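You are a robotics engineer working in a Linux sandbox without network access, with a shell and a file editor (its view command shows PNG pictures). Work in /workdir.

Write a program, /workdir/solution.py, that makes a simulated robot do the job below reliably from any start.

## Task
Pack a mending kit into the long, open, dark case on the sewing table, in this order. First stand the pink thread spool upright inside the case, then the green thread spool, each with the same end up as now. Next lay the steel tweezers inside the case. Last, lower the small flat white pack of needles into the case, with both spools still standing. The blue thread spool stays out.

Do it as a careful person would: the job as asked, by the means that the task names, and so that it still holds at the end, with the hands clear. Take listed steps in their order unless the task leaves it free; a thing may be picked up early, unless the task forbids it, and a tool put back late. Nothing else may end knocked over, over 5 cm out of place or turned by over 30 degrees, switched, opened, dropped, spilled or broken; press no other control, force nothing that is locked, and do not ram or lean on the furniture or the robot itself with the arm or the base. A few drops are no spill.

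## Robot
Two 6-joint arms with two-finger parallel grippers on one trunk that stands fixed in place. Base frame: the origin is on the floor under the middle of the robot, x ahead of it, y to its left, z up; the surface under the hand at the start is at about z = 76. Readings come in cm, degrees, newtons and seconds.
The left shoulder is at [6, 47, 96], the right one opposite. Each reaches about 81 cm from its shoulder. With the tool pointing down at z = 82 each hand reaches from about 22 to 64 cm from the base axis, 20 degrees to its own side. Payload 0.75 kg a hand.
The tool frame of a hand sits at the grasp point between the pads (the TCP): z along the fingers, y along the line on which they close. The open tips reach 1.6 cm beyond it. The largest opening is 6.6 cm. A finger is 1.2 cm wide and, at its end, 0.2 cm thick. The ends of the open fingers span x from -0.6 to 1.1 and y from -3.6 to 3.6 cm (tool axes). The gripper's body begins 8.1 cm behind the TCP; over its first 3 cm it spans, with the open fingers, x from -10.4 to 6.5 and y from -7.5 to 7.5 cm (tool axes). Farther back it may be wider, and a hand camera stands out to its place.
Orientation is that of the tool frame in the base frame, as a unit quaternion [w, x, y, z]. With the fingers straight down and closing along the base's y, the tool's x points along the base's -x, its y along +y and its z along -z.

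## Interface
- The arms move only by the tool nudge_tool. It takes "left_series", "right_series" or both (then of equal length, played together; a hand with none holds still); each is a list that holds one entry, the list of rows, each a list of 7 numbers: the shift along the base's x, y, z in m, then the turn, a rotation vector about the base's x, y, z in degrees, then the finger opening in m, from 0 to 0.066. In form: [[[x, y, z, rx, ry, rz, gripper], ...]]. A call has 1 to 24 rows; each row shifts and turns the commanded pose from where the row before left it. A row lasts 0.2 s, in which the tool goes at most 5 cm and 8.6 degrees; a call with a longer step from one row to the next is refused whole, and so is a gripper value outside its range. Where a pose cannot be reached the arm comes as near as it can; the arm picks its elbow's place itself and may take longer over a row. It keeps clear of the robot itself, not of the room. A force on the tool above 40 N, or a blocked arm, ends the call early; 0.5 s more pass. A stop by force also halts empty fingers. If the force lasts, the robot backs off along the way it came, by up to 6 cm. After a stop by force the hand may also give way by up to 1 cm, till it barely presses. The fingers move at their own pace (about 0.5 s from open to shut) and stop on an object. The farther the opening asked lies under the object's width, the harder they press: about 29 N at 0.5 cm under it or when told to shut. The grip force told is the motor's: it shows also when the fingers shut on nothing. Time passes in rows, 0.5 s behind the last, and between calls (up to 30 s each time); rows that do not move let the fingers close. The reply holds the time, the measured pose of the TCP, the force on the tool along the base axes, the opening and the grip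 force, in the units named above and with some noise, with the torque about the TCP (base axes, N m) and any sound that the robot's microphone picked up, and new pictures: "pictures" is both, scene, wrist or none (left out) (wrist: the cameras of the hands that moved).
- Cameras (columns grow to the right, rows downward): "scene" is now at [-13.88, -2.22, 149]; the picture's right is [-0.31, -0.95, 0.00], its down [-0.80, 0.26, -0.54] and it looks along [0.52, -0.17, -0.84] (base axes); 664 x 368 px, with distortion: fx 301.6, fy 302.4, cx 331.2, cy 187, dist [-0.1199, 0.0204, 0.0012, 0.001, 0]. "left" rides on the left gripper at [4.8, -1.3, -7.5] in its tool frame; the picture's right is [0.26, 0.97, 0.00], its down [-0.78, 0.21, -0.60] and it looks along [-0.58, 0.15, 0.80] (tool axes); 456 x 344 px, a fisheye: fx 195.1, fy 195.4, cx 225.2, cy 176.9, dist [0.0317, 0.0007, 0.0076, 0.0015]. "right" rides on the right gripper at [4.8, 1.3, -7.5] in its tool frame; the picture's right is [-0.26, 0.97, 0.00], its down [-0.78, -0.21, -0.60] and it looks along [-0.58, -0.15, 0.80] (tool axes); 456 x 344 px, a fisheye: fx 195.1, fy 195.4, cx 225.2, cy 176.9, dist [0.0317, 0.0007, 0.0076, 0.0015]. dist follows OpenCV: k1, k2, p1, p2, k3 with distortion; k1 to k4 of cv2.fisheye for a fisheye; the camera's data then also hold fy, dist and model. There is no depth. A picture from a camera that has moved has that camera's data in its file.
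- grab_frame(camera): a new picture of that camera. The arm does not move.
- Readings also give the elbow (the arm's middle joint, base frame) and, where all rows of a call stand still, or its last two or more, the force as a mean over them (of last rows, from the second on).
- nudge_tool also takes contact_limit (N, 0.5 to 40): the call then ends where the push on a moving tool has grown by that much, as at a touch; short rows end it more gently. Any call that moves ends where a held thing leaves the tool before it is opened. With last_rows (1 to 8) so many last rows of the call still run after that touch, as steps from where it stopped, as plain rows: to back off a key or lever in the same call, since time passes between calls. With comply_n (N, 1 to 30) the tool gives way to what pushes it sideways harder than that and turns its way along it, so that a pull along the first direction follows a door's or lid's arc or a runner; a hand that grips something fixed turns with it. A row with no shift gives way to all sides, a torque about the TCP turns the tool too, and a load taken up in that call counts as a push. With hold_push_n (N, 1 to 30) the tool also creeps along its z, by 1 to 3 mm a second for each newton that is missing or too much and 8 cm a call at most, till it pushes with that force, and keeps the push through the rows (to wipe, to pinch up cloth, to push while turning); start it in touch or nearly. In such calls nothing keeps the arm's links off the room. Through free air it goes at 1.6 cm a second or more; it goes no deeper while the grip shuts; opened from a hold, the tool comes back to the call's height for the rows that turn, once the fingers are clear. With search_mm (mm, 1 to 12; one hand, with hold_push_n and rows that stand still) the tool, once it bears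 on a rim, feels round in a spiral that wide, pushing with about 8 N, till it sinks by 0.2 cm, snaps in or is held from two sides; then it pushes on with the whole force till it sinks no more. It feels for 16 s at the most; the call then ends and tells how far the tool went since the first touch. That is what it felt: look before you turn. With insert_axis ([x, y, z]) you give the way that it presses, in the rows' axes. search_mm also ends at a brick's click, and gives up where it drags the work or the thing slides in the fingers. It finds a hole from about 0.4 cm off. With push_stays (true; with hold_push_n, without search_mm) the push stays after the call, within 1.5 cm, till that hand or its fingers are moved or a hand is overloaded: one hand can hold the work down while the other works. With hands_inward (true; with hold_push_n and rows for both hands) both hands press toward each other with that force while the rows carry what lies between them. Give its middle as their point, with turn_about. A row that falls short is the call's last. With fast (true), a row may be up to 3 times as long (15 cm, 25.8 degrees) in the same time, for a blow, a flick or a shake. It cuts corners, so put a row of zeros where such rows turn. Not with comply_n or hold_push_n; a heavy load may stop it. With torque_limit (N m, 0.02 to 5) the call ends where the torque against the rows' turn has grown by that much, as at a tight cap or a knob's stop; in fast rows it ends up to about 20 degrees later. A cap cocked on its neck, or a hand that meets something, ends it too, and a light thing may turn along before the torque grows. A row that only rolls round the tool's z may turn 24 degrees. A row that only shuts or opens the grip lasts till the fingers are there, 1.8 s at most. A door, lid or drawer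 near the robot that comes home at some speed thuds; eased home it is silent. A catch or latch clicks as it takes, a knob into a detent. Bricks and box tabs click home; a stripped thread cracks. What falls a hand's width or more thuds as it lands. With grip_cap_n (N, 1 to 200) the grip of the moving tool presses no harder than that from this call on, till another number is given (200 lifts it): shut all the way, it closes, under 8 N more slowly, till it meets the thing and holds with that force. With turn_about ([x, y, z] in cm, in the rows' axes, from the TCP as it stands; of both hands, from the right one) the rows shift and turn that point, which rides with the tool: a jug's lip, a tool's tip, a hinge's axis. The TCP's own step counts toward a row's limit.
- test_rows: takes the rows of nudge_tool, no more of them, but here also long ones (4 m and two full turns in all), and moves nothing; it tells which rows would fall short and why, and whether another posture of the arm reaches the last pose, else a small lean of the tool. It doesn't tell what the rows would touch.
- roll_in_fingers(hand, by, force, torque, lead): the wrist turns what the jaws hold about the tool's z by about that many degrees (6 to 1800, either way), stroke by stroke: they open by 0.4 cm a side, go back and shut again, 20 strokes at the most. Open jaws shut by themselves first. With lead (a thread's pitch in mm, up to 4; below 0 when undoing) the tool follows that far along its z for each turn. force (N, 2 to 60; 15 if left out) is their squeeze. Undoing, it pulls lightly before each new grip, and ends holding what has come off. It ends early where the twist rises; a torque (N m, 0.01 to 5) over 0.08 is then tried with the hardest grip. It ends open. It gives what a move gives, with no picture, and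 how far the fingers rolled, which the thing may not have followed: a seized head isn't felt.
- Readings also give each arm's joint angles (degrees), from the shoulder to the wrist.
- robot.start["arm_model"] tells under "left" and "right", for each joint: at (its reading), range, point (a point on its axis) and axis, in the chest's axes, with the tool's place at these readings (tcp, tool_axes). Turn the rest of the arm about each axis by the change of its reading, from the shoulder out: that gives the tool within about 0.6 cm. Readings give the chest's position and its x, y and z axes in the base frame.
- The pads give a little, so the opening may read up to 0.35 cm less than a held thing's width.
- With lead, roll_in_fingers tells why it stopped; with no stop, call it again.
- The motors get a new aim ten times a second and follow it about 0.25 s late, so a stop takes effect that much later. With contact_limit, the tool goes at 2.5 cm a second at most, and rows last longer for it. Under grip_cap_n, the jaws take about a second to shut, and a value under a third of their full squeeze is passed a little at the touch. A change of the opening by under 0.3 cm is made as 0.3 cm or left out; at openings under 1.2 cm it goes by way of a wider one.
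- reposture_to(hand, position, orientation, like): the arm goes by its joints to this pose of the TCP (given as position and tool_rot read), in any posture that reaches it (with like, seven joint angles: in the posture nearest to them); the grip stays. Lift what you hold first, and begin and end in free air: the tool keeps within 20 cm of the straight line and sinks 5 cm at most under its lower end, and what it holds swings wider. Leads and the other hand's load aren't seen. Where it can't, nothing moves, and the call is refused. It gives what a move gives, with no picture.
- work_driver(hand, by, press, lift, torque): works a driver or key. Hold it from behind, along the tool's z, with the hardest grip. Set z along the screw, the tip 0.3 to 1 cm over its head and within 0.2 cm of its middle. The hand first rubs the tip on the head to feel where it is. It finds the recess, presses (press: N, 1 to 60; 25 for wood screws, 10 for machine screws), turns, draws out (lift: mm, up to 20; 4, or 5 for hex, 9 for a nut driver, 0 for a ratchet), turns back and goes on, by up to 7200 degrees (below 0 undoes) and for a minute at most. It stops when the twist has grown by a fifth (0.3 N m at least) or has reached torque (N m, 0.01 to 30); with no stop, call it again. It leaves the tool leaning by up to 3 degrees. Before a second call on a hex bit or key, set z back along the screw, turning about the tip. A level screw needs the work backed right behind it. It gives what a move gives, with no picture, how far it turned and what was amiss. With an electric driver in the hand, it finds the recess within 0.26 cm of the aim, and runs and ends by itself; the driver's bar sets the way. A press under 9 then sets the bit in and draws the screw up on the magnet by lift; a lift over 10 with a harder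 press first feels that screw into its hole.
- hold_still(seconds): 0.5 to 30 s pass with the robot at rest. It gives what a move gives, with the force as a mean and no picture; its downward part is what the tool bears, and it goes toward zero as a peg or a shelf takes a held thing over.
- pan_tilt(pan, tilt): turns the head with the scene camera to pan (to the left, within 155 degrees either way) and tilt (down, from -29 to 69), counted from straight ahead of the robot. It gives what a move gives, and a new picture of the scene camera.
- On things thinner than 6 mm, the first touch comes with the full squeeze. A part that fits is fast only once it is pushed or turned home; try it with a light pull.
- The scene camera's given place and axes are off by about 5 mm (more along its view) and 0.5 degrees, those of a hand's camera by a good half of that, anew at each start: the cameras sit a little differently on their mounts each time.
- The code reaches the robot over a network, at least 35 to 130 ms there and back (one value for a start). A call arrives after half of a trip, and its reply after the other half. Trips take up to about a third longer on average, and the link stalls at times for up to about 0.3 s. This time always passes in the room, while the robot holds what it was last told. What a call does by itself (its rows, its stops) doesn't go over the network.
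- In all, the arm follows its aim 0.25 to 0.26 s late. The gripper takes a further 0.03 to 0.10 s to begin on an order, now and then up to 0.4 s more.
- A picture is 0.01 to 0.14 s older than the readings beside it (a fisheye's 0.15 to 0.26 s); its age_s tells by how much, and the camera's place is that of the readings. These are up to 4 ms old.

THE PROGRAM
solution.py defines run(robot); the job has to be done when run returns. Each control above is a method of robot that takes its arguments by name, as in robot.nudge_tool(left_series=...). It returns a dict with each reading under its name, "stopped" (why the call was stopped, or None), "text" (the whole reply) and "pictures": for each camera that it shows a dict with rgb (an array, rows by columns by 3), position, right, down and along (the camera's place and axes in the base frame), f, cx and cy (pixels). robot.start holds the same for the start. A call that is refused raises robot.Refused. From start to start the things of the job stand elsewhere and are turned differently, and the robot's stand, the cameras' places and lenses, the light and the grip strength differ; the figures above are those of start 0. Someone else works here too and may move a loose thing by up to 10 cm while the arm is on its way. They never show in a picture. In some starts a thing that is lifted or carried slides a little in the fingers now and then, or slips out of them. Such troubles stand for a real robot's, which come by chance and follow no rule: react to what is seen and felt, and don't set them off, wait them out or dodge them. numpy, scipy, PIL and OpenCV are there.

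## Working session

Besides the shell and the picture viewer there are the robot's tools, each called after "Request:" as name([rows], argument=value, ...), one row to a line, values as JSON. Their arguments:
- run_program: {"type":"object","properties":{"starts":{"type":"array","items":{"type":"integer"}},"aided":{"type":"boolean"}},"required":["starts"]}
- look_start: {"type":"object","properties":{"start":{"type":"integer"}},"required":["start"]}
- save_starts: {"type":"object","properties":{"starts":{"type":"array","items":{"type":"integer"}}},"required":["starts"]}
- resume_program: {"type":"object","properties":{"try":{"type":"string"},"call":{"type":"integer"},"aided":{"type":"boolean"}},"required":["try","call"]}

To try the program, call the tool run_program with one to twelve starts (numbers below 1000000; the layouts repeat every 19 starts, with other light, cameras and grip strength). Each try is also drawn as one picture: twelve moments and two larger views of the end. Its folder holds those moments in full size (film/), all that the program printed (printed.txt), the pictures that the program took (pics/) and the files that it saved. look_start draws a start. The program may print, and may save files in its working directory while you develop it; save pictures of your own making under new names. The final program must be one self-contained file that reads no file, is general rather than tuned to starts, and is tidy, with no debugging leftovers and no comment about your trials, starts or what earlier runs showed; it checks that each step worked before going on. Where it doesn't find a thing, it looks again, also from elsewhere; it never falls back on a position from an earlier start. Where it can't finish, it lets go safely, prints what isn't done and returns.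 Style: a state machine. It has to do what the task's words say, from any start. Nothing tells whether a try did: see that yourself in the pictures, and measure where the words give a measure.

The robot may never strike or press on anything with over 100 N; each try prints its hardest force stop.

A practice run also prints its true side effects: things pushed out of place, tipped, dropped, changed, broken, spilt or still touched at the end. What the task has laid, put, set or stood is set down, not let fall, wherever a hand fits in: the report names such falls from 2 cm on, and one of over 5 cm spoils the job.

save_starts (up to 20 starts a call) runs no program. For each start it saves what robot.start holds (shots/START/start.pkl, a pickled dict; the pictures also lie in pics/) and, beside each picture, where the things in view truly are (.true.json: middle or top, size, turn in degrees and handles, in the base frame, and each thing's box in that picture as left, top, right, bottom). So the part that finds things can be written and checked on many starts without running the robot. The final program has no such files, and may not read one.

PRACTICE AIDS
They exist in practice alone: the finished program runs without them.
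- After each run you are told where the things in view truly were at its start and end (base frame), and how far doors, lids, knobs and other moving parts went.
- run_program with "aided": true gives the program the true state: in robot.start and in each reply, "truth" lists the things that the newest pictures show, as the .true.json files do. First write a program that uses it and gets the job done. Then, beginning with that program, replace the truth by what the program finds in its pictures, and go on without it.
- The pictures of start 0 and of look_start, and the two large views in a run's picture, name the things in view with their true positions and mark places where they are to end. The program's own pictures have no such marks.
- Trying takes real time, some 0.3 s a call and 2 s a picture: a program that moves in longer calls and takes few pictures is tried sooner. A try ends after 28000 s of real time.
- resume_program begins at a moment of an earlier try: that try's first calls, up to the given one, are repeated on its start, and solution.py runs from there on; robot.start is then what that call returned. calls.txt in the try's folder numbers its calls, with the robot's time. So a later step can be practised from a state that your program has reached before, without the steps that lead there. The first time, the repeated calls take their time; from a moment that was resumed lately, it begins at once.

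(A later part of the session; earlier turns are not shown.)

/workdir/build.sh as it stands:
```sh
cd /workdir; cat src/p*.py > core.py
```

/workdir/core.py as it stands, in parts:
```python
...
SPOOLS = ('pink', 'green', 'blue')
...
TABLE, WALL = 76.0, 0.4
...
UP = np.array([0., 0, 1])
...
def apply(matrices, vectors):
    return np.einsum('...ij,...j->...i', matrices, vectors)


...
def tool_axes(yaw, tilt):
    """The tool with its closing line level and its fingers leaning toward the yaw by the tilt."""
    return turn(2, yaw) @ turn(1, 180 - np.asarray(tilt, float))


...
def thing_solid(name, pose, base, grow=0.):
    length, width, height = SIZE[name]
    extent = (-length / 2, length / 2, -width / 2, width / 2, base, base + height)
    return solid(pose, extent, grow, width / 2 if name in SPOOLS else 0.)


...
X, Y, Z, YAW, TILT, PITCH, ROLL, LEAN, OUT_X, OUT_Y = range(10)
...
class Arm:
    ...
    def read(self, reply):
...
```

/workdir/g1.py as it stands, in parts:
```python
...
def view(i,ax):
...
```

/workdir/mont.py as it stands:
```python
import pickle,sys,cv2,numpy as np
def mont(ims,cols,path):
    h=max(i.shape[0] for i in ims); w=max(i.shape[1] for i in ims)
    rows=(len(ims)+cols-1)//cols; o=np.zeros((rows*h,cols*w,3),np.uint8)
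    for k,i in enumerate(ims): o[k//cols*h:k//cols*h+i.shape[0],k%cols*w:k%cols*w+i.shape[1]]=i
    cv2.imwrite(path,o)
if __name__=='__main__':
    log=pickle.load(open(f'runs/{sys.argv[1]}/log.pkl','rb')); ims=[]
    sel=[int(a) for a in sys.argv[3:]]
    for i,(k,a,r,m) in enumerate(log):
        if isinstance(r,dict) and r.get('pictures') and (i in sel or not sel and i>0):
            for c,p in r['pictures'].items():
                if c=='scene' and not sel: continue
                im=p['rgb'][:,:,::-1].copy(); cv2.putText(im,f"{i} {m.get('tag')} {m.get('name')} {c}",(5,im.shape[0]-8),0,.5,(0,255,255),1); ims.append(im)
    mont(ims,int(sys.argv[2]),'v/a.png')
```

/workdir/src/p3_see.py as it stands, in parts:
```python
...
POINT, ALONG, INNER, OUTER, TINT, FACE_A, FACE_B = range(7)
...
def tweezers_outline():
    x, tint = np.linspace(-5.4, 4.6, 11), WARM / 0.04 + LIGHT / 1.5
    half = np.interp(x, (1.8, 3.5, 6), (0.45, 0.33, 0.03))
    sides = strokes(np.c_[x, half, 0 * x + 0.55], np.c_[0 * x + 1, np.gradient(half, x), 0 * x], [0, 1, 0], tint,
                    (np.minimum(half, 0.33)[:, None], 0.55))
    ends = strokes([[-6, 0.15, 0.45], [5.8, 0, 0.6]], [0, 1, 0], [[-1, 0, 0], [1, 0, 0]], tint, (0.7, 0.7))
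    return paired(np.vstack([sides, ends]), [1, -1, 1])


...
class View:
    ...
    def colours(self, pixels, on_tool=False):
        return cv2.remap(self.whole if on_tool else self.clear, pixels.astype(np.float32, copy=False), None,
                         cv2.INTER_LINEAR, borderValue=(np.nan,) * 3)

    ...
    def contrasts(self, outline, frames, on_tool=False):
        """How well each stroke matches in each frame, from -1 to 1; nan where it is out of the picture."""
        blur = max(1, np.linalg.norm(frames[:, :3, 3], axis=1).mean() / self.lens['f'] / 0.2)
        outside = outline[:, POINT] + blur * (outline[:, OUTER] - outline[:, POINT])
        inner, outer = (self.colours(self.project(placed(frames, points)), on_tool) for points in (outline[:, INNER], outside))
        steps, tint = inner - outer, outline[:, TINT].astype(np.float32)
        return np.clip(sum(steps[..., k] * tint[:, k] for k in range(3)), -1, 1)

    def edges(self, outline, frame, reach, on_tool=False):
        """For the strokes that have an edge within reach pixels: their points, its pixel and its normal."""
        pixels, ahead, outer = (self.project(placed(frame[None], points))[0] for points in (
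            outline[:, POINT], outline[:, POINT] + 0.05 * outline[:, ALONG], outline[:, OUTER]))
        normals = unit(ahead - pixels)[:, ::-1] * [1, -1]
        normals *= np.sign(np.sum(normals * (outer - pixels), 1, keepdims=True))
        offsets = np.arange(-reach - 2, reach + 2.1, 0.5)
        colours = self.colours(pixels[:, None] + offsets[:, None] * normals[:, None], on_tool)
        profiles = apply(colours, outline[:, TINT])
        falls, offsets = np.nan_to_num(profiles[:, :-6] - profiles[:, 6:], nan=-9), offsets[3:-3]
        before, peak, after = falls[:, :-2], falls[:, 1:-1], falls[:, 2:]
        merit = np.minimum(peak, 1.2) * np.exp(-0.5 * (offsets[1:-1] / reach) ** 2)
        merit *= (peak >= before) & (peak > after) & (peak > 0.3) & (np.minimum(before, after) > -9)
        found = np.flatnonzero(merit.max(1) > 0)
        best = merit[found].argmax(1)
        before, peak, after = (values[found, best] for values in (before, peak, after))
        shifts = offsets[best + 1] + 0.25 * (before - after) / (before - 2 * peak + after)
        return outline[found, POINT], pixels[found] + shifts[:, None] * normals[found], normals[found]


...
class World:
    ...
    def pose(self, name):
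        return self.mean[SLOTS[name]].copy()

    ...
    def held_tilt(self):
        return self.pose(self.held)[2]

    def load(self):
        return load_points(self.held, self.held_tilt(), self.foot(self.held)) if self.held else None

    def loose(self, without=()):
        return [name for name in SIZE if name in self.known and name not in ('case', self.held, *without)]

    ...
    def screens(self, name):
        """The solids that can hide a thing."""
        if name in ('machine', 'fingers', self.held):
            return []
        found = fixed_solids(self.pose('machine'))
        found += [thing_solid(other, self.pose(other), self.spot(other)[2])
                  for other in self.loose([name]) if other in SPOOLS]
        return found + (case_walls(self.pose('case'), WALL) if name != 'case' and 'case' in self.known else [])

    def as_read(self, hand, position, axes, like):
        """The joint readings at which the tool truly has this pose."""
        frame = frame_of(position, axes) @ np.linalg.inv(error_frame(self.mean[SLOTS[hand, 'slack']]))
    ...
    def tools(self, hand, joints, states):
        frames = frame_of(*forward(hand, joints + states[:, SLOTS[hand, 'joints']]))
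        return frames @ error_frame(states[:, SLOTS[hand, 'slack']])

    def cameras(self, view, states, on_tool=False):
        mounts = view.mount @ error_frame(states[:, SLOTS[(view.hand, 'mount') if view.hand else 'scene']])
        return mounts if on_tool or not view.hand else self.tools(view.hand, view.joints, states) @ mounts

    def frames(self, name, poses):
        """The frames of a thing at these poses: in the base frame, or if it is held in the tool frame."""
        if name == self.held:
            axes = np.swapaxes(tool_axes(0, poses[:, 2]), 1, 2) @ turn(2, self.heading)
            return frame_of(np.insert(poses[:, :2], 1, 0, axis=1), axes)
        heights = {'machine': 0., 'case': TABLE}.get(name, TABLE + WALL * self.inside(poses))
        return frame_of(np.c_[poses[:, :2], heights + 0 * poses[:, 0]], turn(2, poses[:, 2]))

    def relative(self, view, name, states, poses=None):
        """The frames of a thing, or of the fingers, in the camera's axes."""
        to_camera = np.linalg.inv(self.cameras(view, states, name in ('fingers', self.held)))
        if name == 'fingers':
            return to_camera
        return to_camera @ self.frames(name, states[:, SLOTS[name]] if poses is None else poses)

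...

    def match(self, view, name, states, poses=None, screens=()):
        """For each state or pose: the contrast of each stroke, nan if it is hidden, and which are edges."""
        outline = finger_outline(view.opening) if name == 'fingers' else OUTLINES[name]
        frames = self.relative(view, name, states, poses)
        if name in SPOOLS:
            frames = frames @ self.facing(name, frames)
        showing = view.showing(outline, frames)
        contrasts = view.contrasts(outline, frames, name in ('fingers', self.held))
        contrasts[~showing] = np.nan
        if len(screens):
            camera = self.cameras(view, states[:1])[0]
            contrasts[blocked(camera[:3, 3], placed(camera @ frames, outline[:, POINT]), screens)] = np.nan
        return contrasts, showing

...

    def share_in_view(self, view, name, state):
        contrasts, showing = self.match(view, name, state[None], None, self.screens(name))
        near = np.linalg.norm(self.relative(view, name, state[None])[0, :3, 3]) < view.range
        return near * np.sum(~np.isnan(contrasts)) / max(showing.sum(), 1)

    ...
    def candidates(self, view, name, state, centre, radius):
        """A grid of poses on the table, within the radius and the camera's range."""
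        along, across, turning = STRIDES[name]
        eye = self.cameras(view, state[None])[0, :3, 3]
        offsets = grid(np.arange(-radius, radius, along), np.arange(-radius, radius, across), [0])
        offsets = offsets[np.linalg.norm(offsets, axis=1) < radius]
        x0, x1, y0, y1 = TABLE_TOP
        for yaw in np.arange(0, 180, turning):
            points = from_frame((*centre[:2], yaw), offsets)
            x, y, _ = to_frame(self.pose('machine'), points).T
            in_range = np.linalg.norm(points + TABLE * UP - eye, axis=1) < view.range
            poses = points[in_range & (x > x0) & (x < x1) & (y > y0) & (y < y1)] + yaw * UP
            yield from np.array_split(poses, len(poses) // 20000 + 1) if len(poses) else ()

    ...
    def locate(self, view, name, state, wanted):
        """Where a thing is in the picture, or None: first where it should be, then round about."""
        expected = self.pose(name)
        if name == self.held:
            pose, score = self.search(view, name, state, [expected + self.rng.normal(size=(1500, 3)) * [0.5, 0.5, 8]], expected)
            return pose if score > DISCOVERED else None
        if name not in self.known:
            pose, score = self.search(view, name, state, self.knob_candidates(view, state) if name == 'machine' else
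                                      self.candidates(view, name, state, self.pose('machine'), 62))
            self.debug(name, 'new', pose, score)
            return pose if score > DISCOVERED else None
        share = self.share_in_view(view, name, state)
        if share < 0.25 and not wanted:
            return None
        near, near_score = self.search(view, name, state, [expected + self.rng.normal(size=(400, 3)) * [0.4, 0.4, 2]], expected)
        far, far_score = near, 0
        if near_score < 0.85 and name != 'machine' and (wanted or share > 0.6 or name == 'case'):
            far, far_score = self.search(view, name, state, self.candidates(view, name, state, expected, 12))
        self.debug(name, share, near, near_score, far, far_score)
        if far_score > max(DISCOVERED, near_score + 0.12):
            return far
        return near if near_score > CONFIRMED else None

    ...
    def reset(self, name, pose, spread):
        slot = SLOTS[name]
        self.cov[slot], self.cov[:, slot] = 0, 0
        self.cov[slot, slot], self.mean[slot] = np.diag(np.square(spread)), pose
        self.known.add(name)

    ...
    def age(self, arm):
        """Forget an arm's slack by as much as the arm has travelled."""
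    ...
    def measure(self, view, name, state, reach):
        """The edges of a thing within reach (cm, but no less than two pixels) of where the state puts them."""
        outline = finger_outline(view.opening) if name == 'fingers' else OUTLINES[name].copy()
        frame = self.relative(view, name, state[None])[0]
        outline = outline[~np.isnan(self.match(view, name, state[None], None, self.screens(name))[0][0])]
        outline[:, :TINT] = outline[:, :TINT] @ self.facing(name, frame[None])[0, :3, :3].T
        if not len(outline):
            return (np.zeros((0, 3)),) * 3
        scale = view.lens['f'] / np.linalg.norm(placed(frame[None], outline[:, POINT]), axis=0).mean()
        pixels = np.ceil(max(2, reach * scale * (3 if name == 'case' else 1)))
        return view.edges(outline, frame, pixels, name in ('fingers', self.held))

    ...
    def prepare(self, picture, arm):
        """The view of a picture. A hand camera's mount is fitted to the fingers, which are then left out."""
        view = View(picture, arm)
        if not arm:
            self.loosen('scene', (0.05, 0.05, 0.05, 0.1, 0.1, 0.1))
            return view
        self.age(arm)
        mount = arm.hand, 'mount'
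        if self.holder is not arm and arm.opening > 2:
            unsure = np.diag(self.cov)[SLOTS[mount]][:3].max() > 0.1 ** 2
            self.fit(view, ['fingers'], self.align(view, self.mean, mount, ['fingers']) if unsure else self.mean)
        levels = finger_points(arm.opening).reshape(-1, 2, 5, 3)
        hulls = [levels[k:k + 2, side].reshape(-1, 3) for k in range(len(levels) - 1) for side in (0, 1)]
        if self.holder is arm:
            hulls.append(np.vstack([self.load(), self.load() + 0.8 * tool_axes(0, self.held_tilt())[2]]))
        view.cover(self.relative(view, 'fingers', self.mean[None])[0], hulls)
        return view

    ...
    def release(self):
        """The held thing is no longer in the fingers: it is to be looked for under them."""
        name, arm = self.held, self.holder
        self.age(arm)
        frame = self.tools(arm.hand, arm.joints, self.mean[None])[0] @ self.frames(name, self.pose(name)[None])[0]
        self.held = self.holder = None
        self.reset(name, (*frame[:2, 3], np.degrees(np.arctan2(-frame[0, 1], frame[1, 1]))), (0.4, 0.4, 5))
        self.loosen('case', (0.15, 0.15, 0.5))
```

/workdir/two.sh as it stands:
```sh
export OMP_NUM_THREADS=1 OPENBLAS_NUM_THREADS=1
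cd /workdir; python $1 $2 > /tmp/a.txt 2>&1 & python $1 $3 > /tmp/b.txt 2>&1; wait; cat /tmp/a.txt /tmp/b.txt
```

```bash
cd /workdir && python - <<'E'
s=open('src/p3_see.py').read()
s=s.replace("(np.minimum(half, 0.33)[:, None], 0.55))","(np.minimum(half, 0.19)[:, None], 0.28))")
s=s.replace("[[-1, 0, 0], [1, 0, 0]], tint, (0.7, 0.7))","[[-1, 0, 0], [1, 0, 0]], tint, (np.array([[0.35], [0.7]]), 0.4))")
s=s.replace("self.lens['f'] / 0.2)","self.lens['f'] / 0.17)")
s=s.replace("""        colours = self.colours(pixels[:, None] + offsets[:, None] * normals[:, None], on_tool)
        profiles = apply(colours, outline[:, TINT])
        falls, offsets = np.nan_to_num(profiles[:, :-6] - profiles[:, 6:], nan=-9), offsets[3:-3]
""","""        colours = np.exp(self.colours(pixels[:, None] + offsets[:, None] * normals[:, None], on_tool))
        level = np.fmax.reduce(colours, 1, keepdims=True) + np.fmin.reduce(colours, 1, keepdims=True)
        profiles = apply(2 * colours / level, outline[:, TINT])
        falls, offsets = np.nan_to_num(profiles[:, :-6] - profiles[:, 6:], nan=-9), offsets[3:-3]
""")
s=s.replace("""        if self.holder is arm:
            hulls.append(np.vstack([self.load(), self.load() + 0.8 * tool_axes(0, self.held_tilt())[2]]))
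""","")
s=s.replace("""                  for other in self.loose([name]) if other in SPOOLS]
        return found + (case_walls""","""                  for other in self.loose([name]) if other in SPOOLS]
        if self.held:
            *place, base = self.carried()[[0, 1, 3, 2]]
            found.append(thing_solid(self.held, place, base, 0.15))
        return found + (case_walls""")
s=s.replace("""        name, arm = self.held, self.holder
        self.age(arm)
        frame = self.tools(arm.hand, arm.joints, self.mean[None])[0] @ self.frames(name, self.pose(name)[None])[0]
        self.held = self.holder = None
        self.reset(name, (*frame[:2, 3], np.degrees(np.arctan2(-frame[0, 1], frame[1, 1]))), (0.4, 0.4, 5))
""","""        self.age(self.holder)
        self.reset(self.held, self.carried()[[X, Y, YAW]], (0.4, 0.4, 5))
        self.held = self.holder = None
""")
s=s.replace("""    def load(self):
""","""    def carried(self):
        \"\"\"Where the held thing is now: x, y and z of its foot, and its yaw.\"\"\"
        tool = self.tools(self.holder.hand, self.holder.joints, self.mean[None])[0]
        frame = tool @ self.frames(self.held, self.pose(self.held)[None])[0]
        return np.r_[frame[:3, 3], np.degrees(np.arctan2(-frame[0, 1], frame[1, 1]))]

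    def load(self):
""")
s=s.replace("view.contrasts(outline, frames, name in ('fingers', self.held))","view.contrasts(outline, frames, self.before_fingers(name))")
s=s.replace("view.edges(outline, frame, pixels, name in ('fingers', self.held))","view.edges(outline, frame, pixels, self.before_fingers(name))")
s=s.replace("""    def match(self, view""","""    def before_fingers(self, name):
        return name in ('fingers', self.held) and name != 'tweezers'

    def match(self, view""")
s=s.replace("""        near = np.linalg.norm(self.relative(view, name, state[None])[0, :3, 3]) < view.range
        return near * np.sum""","""        return (name in ('case', 'machine') or self.in_range(view, state, self.pose(name))) * np.sum""")
s=s.replace("""    def share_in_view(""","""    def in_range(self, view, state, poses):
        \"\"\"Whether each place on the table is near enough, and not seen at too flat an angle.\"\"\"
        eye = self.cameras(view, state[None])[0, :3, 3]
        return np.hypot(np.linalg.norm(poses[..., :2] - eye[:2], axis=-1), eye[2] - TABLE) < min(view.range, 2.2 * (eye[2] - TABLE))

    def share_in_view(""")
s=s.replace("""        eye = self.cameras(view, state[None])[0, :3, 3]
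        offsets = grid""","""        offsets = grid""")
s=s.replace("""            in_range = np.linalg.norm(points + TABLE * UP - eye, axis=1) < view.range
            poses = points[in_range &""","""            poses = points[self.in_range(view, state, points) &""")
s=s.replace("""        if share < 0.25 and not wanted:
            return None""","""        if share < 0.25:
            return None""")
s=s.replace("(wanted or share > 0.6 or name == 'case')","(share > (0.45 if wanted else 0.7) or name == 'case')")
open('src/p3_see.py','w').write(s)
E
sh build.sh; bash two.sh t3.py "009_start0" "010_start17" | cut -c1-260
```

```text
== 009_start0
  5 surv s 3.7s |cas n0.99 (0.6 0.2 0) |gre n1.00 (0.4 0.1) |blu n1.00 (0.5 0.1) |pin n1.00 (0.5 0.3) |pac n1.00 (0.5 0.1 1) |twe n0.73 (0.6 0.6 180)
  0 star l 0.5s |cas 59% 0.76/0.78 (0.7 -0.1 0) |gre 100% 0.88 (0.5 0.1) |pin 100% 1.00 (0.4 -0.0) |pac 55% 0.75 (0.4 0.1 0) |twe 100% 0.96 (0.7 1.0 -180)
  0 star r 0.5s |cas 47% 0.68/0.71 (0.4 -0.4 0) |gre 100% 0.95 (0.1 -0.1) |blu 95% 0.98 (0.1 -0.2) |pin 100% 1.00 (0.2 -0.2) |pac 100% 1.00 (0.2 -0.2 0)
  8 appr l 0.1s |pin 100% 1.00 (0.2 -0.2) |twe 69% 0.75 (0.4 0.4 -180)
 10 desc l 0.1s |pin 100% 1.00 (0.1 -0.3) |twe 58% 0.79 (0.3 0.3 -180)
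 17 carr l 0.3s |cas 50% 0.71/0.74 (0.3 -0.3 0) |blu 79% 0.69/0.70 (-0.1 -0.4) |pin  HELD[ -0.2   2.9 -12.8] d[-0.3 -0.2  0.4] t2/3
 20 lowe l 0.2s |cas 44% 0.67/0.70 (0.4 -0.3 0) |pin  HELD[ -0.2   2.9 -12.6] d[-0.3 -0.4  0.3] t2/1
 32 insp l 0.3s |cas 59% 0.76/0.79 (0.3 -0.3 0) |gre 100% 0.85 (-0.2 -0.3) |blu 100% 0.62/0.63 (-0.3 -0.3) |pin 100% 1.00 (-0.1 -0.4)
 36 appr r 0.1s |gre 100% 0.99 (0.0 -0.3) |blu 36% 0.67 (-0.2 -0.2)
 38 desc r 0.1s |gre 100% 1.00 (-0.0 -0.3)
 45 carr r 0.3s |cas 41% 0.68/0.71 (0.4 -0.2 0) |gre  HELD[ 1.1  3.4  7.9] d[ 0.1 -0.1  0.1] t3/5 |pin 100% 1.00 (0.0 -0.2)
 48 lowe r 0.1s |gre  HELD[ 1.   3.4  7.6] d[ 0.1 -0.2  0.1] t3/2 |pin 100% 1.00 (0.1 -0.2)
 56 insp r 0.4s |cas 50% 0.77/0.79 (0.5 -0.0 1) |gre 100% 0.91 (0.1 -0.2) |blu 100% 0.53/0.56 (-0.2 -0.2) |pin 100% 1.00 (0.1 -0.1)
 60 appr l 0.2s |cas 34% 0.55/0.55 (0.3 -0.0 2) |twe 100% 0.92 (-0.0 0.2 -180)
 62 desc l 0.1s |twe 92% 0.95 (-0.1 0.2 -180)
 69 carr l 0.1s |gre 25% 0.64 (0.0 -0.2) |pin 50% 0.84 (-0.1 -0.1) |twe  X HELD[ 0.4  1.6  1.6] d[-0.9 -0.6  0.2] t5/5
 72 lowe l 0.1s |pin 39% 0.69 (-0.1 -0.1) |twe  HELD[ 0.6  0.9  4.8] d[-1.1 -0.6  0.9] t6/3
 80 insp l 0.3s |cas 41% 0.63/0.63 (0.3 -0.2 1) |gre 50% 0.71 (0.2 -0.3) |pin 75% 0.88 (0.0 -0.2) |twe 100% 0.96 (-1.5 -0.5 -179)
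 84 appr r 0.1s |pac 100% 0.99 (-0.0 -0.3 0)
 86 desc r 0.1s |pac 100% 0.98 (0.0 -0.3 0)
 94 surv s 0.3s |cas 100% 0.99 (0.2 -0.2 0) |gre 100% 0.87 (0.0 -0.2) |blu 100% 0.99 (-0.1 -0.3) |pin 100% 0.99 (-0.0 -0.2) |pac 100% 1.00 (0.0 -0.3 -0) |twe 96% 0.90 (-1.6 -0.5 -179)
 97 appr r 0.1s |pac 100% 1.00 (-0.0 -0.2 0)
 99 desc r 0.1s |pac 100% 0.99 (0.0 -0.2 0)
107 carr r 0.5s |cas 50% 0.61/0.62 (0.4 -0.2 0) |gre 89% 0.95 (0.2 -0.3) |pac  HELD[ 0.2  1.6 -6.7] d[ 0.1 -0.3  0.3] t4/3 |twe 85% 0.78/0.83 (-1.7 -0.5 -179)
110 lowe r 0.1s |gre 59% 0.74 (0.2 -0.2) |pac  HELD[ 0.1  1.6 -5.6] d[ 0.2 -0.2  0.2] t3/2 |twe 69% 0.63 (-4.0 -1.1 -177) tweezers MOVED [-2.2 -0.5  0.9]
118 insp r 0.3s |cas 56% 0.70/0.73 (0.3 -0.2 0) |gre 89% 0.95 (-0.1 -0.3) |pac 100% 1.00 (-0.0 -0.3 0) |twe 62% 0.80 (-4.3 -1.1 -179)
120 surv s 0.4s |cas 100% 1.00 (0.3 -0.2 0) |gre 100% 0.88 (0.0 -0.2) |blu 100% 1.00 (-0.0 -0.3) |pin 100% 0.97 (-0.1 -0.2) |pac 70% 0.99 (0.0 -0.2 0) |twe 73% 0.72/0.78 (-4.2 -1.0 -179)
machine [  0.2  -0.1 359.5] ('left', array([ 0.4, -0.4,  0.6, -2.6, -0.4, -1.2]), array([-0.4,  0.2,  0. , -0.2,  0.4,  0. ])) ('right', array([ 0.2, -0.1,  0.2, -0.6, -0.3, -1.7]), array([ 0. ,  0.1, -0.3,  0.3,  0. , -0. ]))
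== 010_start17
  5 surv s 4.0s |cas n1.00 (0.2 0.1 -0) |gre n0.94 (-0.1 0.1) |blu n0.99 (-0.1 -0.0) |pin n1.00 (0.0 0.2) |pac n1.00 (0.1 0.1 -0) |twe n0.66 (-1.9 -1.5 -179)
  0 star l 0.6s |cas 50% 0.73/0.74 (0.2 0.5 1) |gre 100% 1.00 (0.1 0.4) |pin 100% 1.00 (-0.1 0.3) |pac 100% 1.00 (0.1 0.3 0) |twe 100% 0.48/0.52 (-1.3 -0.6 -179)
  0 star r 0.7s |cas 66% 0.77/0.81 (-0.1 0.2 0) |gre 100% 1.00 (-0.1 0.2) |blu 100% 1.00 (-0.0 0.3) |pin 100% 1.00 (-0.2 0.2) |pac 100% 0.81/0.81 (-0.1 0.2 0) |twe 100% 0.30/0.45 X
  8 appr l 0.4s |cas 25% 0.47/0.50 (0.0 -0.1 0) |gre 100% 0.99 (-0.2 -0.0) |pin 100% 1.00 (-0.2 -0.1) |pac 100% 0.92 (-0.2 -0.1 0) |twe 65% 0.48 (-1.4 -0.9 -179)
 10 desc l 0.2s |gre 75% 0.89 (-0.2 -0.1) |pin 100% 1.00 (-0.2 -0.2) |pac 70% 0.85 (-0.1 -0.4 0) |twe 27% 0.12 X
 17 carr l 0.4s |cas 41% 0.65/0.66 (-0.3 -0.3 1) |pin  HELD[ -0.3   3.  -14.7] d[-0.6 -0.3  0.5] t1/1 |pac 100% 0.84/0.85 (-0.4 -0.4 1) |twe 38% 0.57 (-1.5 -1.0 -179)
 20 lowe l 0.1s |pin  HELD[ -0.2   3.  -12.9] d[-0.6 -0.2  0.5] t3/1 |pac 30% 0.57 (-0.3 -0.4 1)
 28 insp l 0.4s |cas 44% 0.69/0.71 (0.1 0.3 1) |pin 100% 1.00 (-0.8 -1.1) |pac 100% 0.83/0.84 (0.1 -0.0 1) |twe 42% 0.55 (-1.1 -0.5 -179)
 32 appr r 0.1s |gre 100% 1.00 (0.2 0.2) |blu 58% 0.86 (0.3 0.4)
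 34 desc r 0.1s |gre 100% -0.01/0.79 (0.2 0.3) green MOVED [ 6.4 -4.2 -4.4]
 38 appr r 0.1s |gre 100% 1.00 (0.2 0.1) |blu 100% 1.00 (0.2 0.3) |pac 100% 1.00 (0.0 0.1 1)
 40 desc r 0.1s |gre 100% 1.00 (0.2 0.1) |blu 100% 1.00 (0.1 0.3) |pac 60% 0.79 (-0.0 0.1 1)
 48 carr r 0.2s |cas 53% 0.73/0.74 (0.0 0.4 1) |gre  HELD[ -0.6   3.2 -20.9] d[-0.   0.3  0.2] t2/2
 51 lowe r 0.2s |cas 38% 0.59/0.62 (-0.0 0.4 1) |gre  HELD[ -0.6   3.1 -21. ] d[ 0.1  0.3  0.2] t2/2
 59 insp r 0.3s |cas 56% 0.77/0.78 (-0.0 0.5 1) |gre 100% 1.00 (0.0 0.3) |pac 60% 0.78 (-0.1 0.2 1)
 64 appr l 0.4s |cas 31% 0.48/0.49 (0.1 0.3 1) |gre 62% 0.68 (0.0 0.2) |twe 88% 0.80/0.92 (-0.9 -0.4 -179)
 66 desc l 0.2s |twe 100% 0.78/0.94 (-0.1 0.2 1) tweezers MOVED [   1.1    0.7  179.9]
 74 carr l 0.2s |gre 100% 1.00 (-0.0 0.3) |pac 30% 0.61 (-0.1 0.1 1) |twe  X HELD[ 0.1  2.   0.8] d[ 0.2  0.2 -0. ] t3/2
 77 lowe l 0.1s |gre 69% 0.91 (-0.1 0.3) |twe  X HELD[ 0.1  2.   0.8] d[ 0.2  0.1 -0.1] t1/2
 85 insp l 0.4s |cas 44% 0.67/0.68 (-0.1 0.1 1) |gre 100% 1.00 (-0.1 0.2) |pin 100% 0.97 (-0.7 -1.0) |pac 40% 0.57 (0.0 0.0 1) |twe 100% 0.99 (-0.1 0.1 1)
 89 appr r 0.1s |gre 38% 0.63 (-0.1 0.2) |pac 100% 1.00 (0.0 0.1 1)
 91 desc r 0.1s |pac 100% 1.00 (0.0 0.1 1)
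 99 carr r 0.3s |cas 25% 0.53/0.54 (-0.1 0.1 1) |gre 67% 0.83 (-0.2 0.1) |pin 68% 0.83 (-0.7 -1.0) |pac  HELD[ 0.4  1.8 -0.1] d[-0.1  0.3  0.1] t3/3 |twe 100% 0.91 (-0.2 0.0 1)
103 lowe r 0.1s |pac  HELD[ 0.3  1.8 -0.1] d[-0.1  0.2 -0. ] t3/3 |twe 81% 0.89 (-0.2 0.0 1)
111 insp r 0.4s |cas 34% 0.61/0.63 (-0.1 0.2 1) |gre 44% 0.68 (-0.2 0.2) |pin 55% 0.73 (-0.7 -1.0) |pac 100% 1.00 (-0.0 0.3 0) |twe 100% 0.92 (-0.2 0.0 1)
113 surv s 0.2s |cas 100% 1.00 (0.1 0.2 0) |gre 100% 0.94 (-0.2 0.1) |blu 100% 1.00 (-0.1 0.2) |pin 27% 0.71 (-0.6 -1.0) |pac 30% 0.62 (0.0 0.3 0)
machine [   0.1    0.4  359.5] ('left', array([ 0.6, -0.6,  0.7, -0.6,  0.2, -0.2]), array([-0.2,  0.3,  0.4, -0.2, -0.2,  0.3])) ('right', array([-0.2, -0.1,  0.1,  1.1, -0.5, -0.1]), array([ 0. ,  0.1,  0.5, -0. ,  0.3, -0.1]))
```

```bash
cd /workdir && cat > show.py <<'E'
import sys,pickle,cv2
from mont import mont
ims=[]
for a in sys.argv[2:]:
    r,ks=a.split(':'); I=pickle.load(open(f'/tmp/ims_{r}.pkl','rb')); ims+=[cv2.resize(I[int(k)],None,fx=1.4,fy=1.4,interpolation=cv2.INTER_CUBIC) for k in ks.split(',')]
mont(ims,int(sys.argv[1]),'v/a.png')
E
python show.py 3 010_start17:2,5,7,17,19 009_start0:15
```

```text
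(no output)
```

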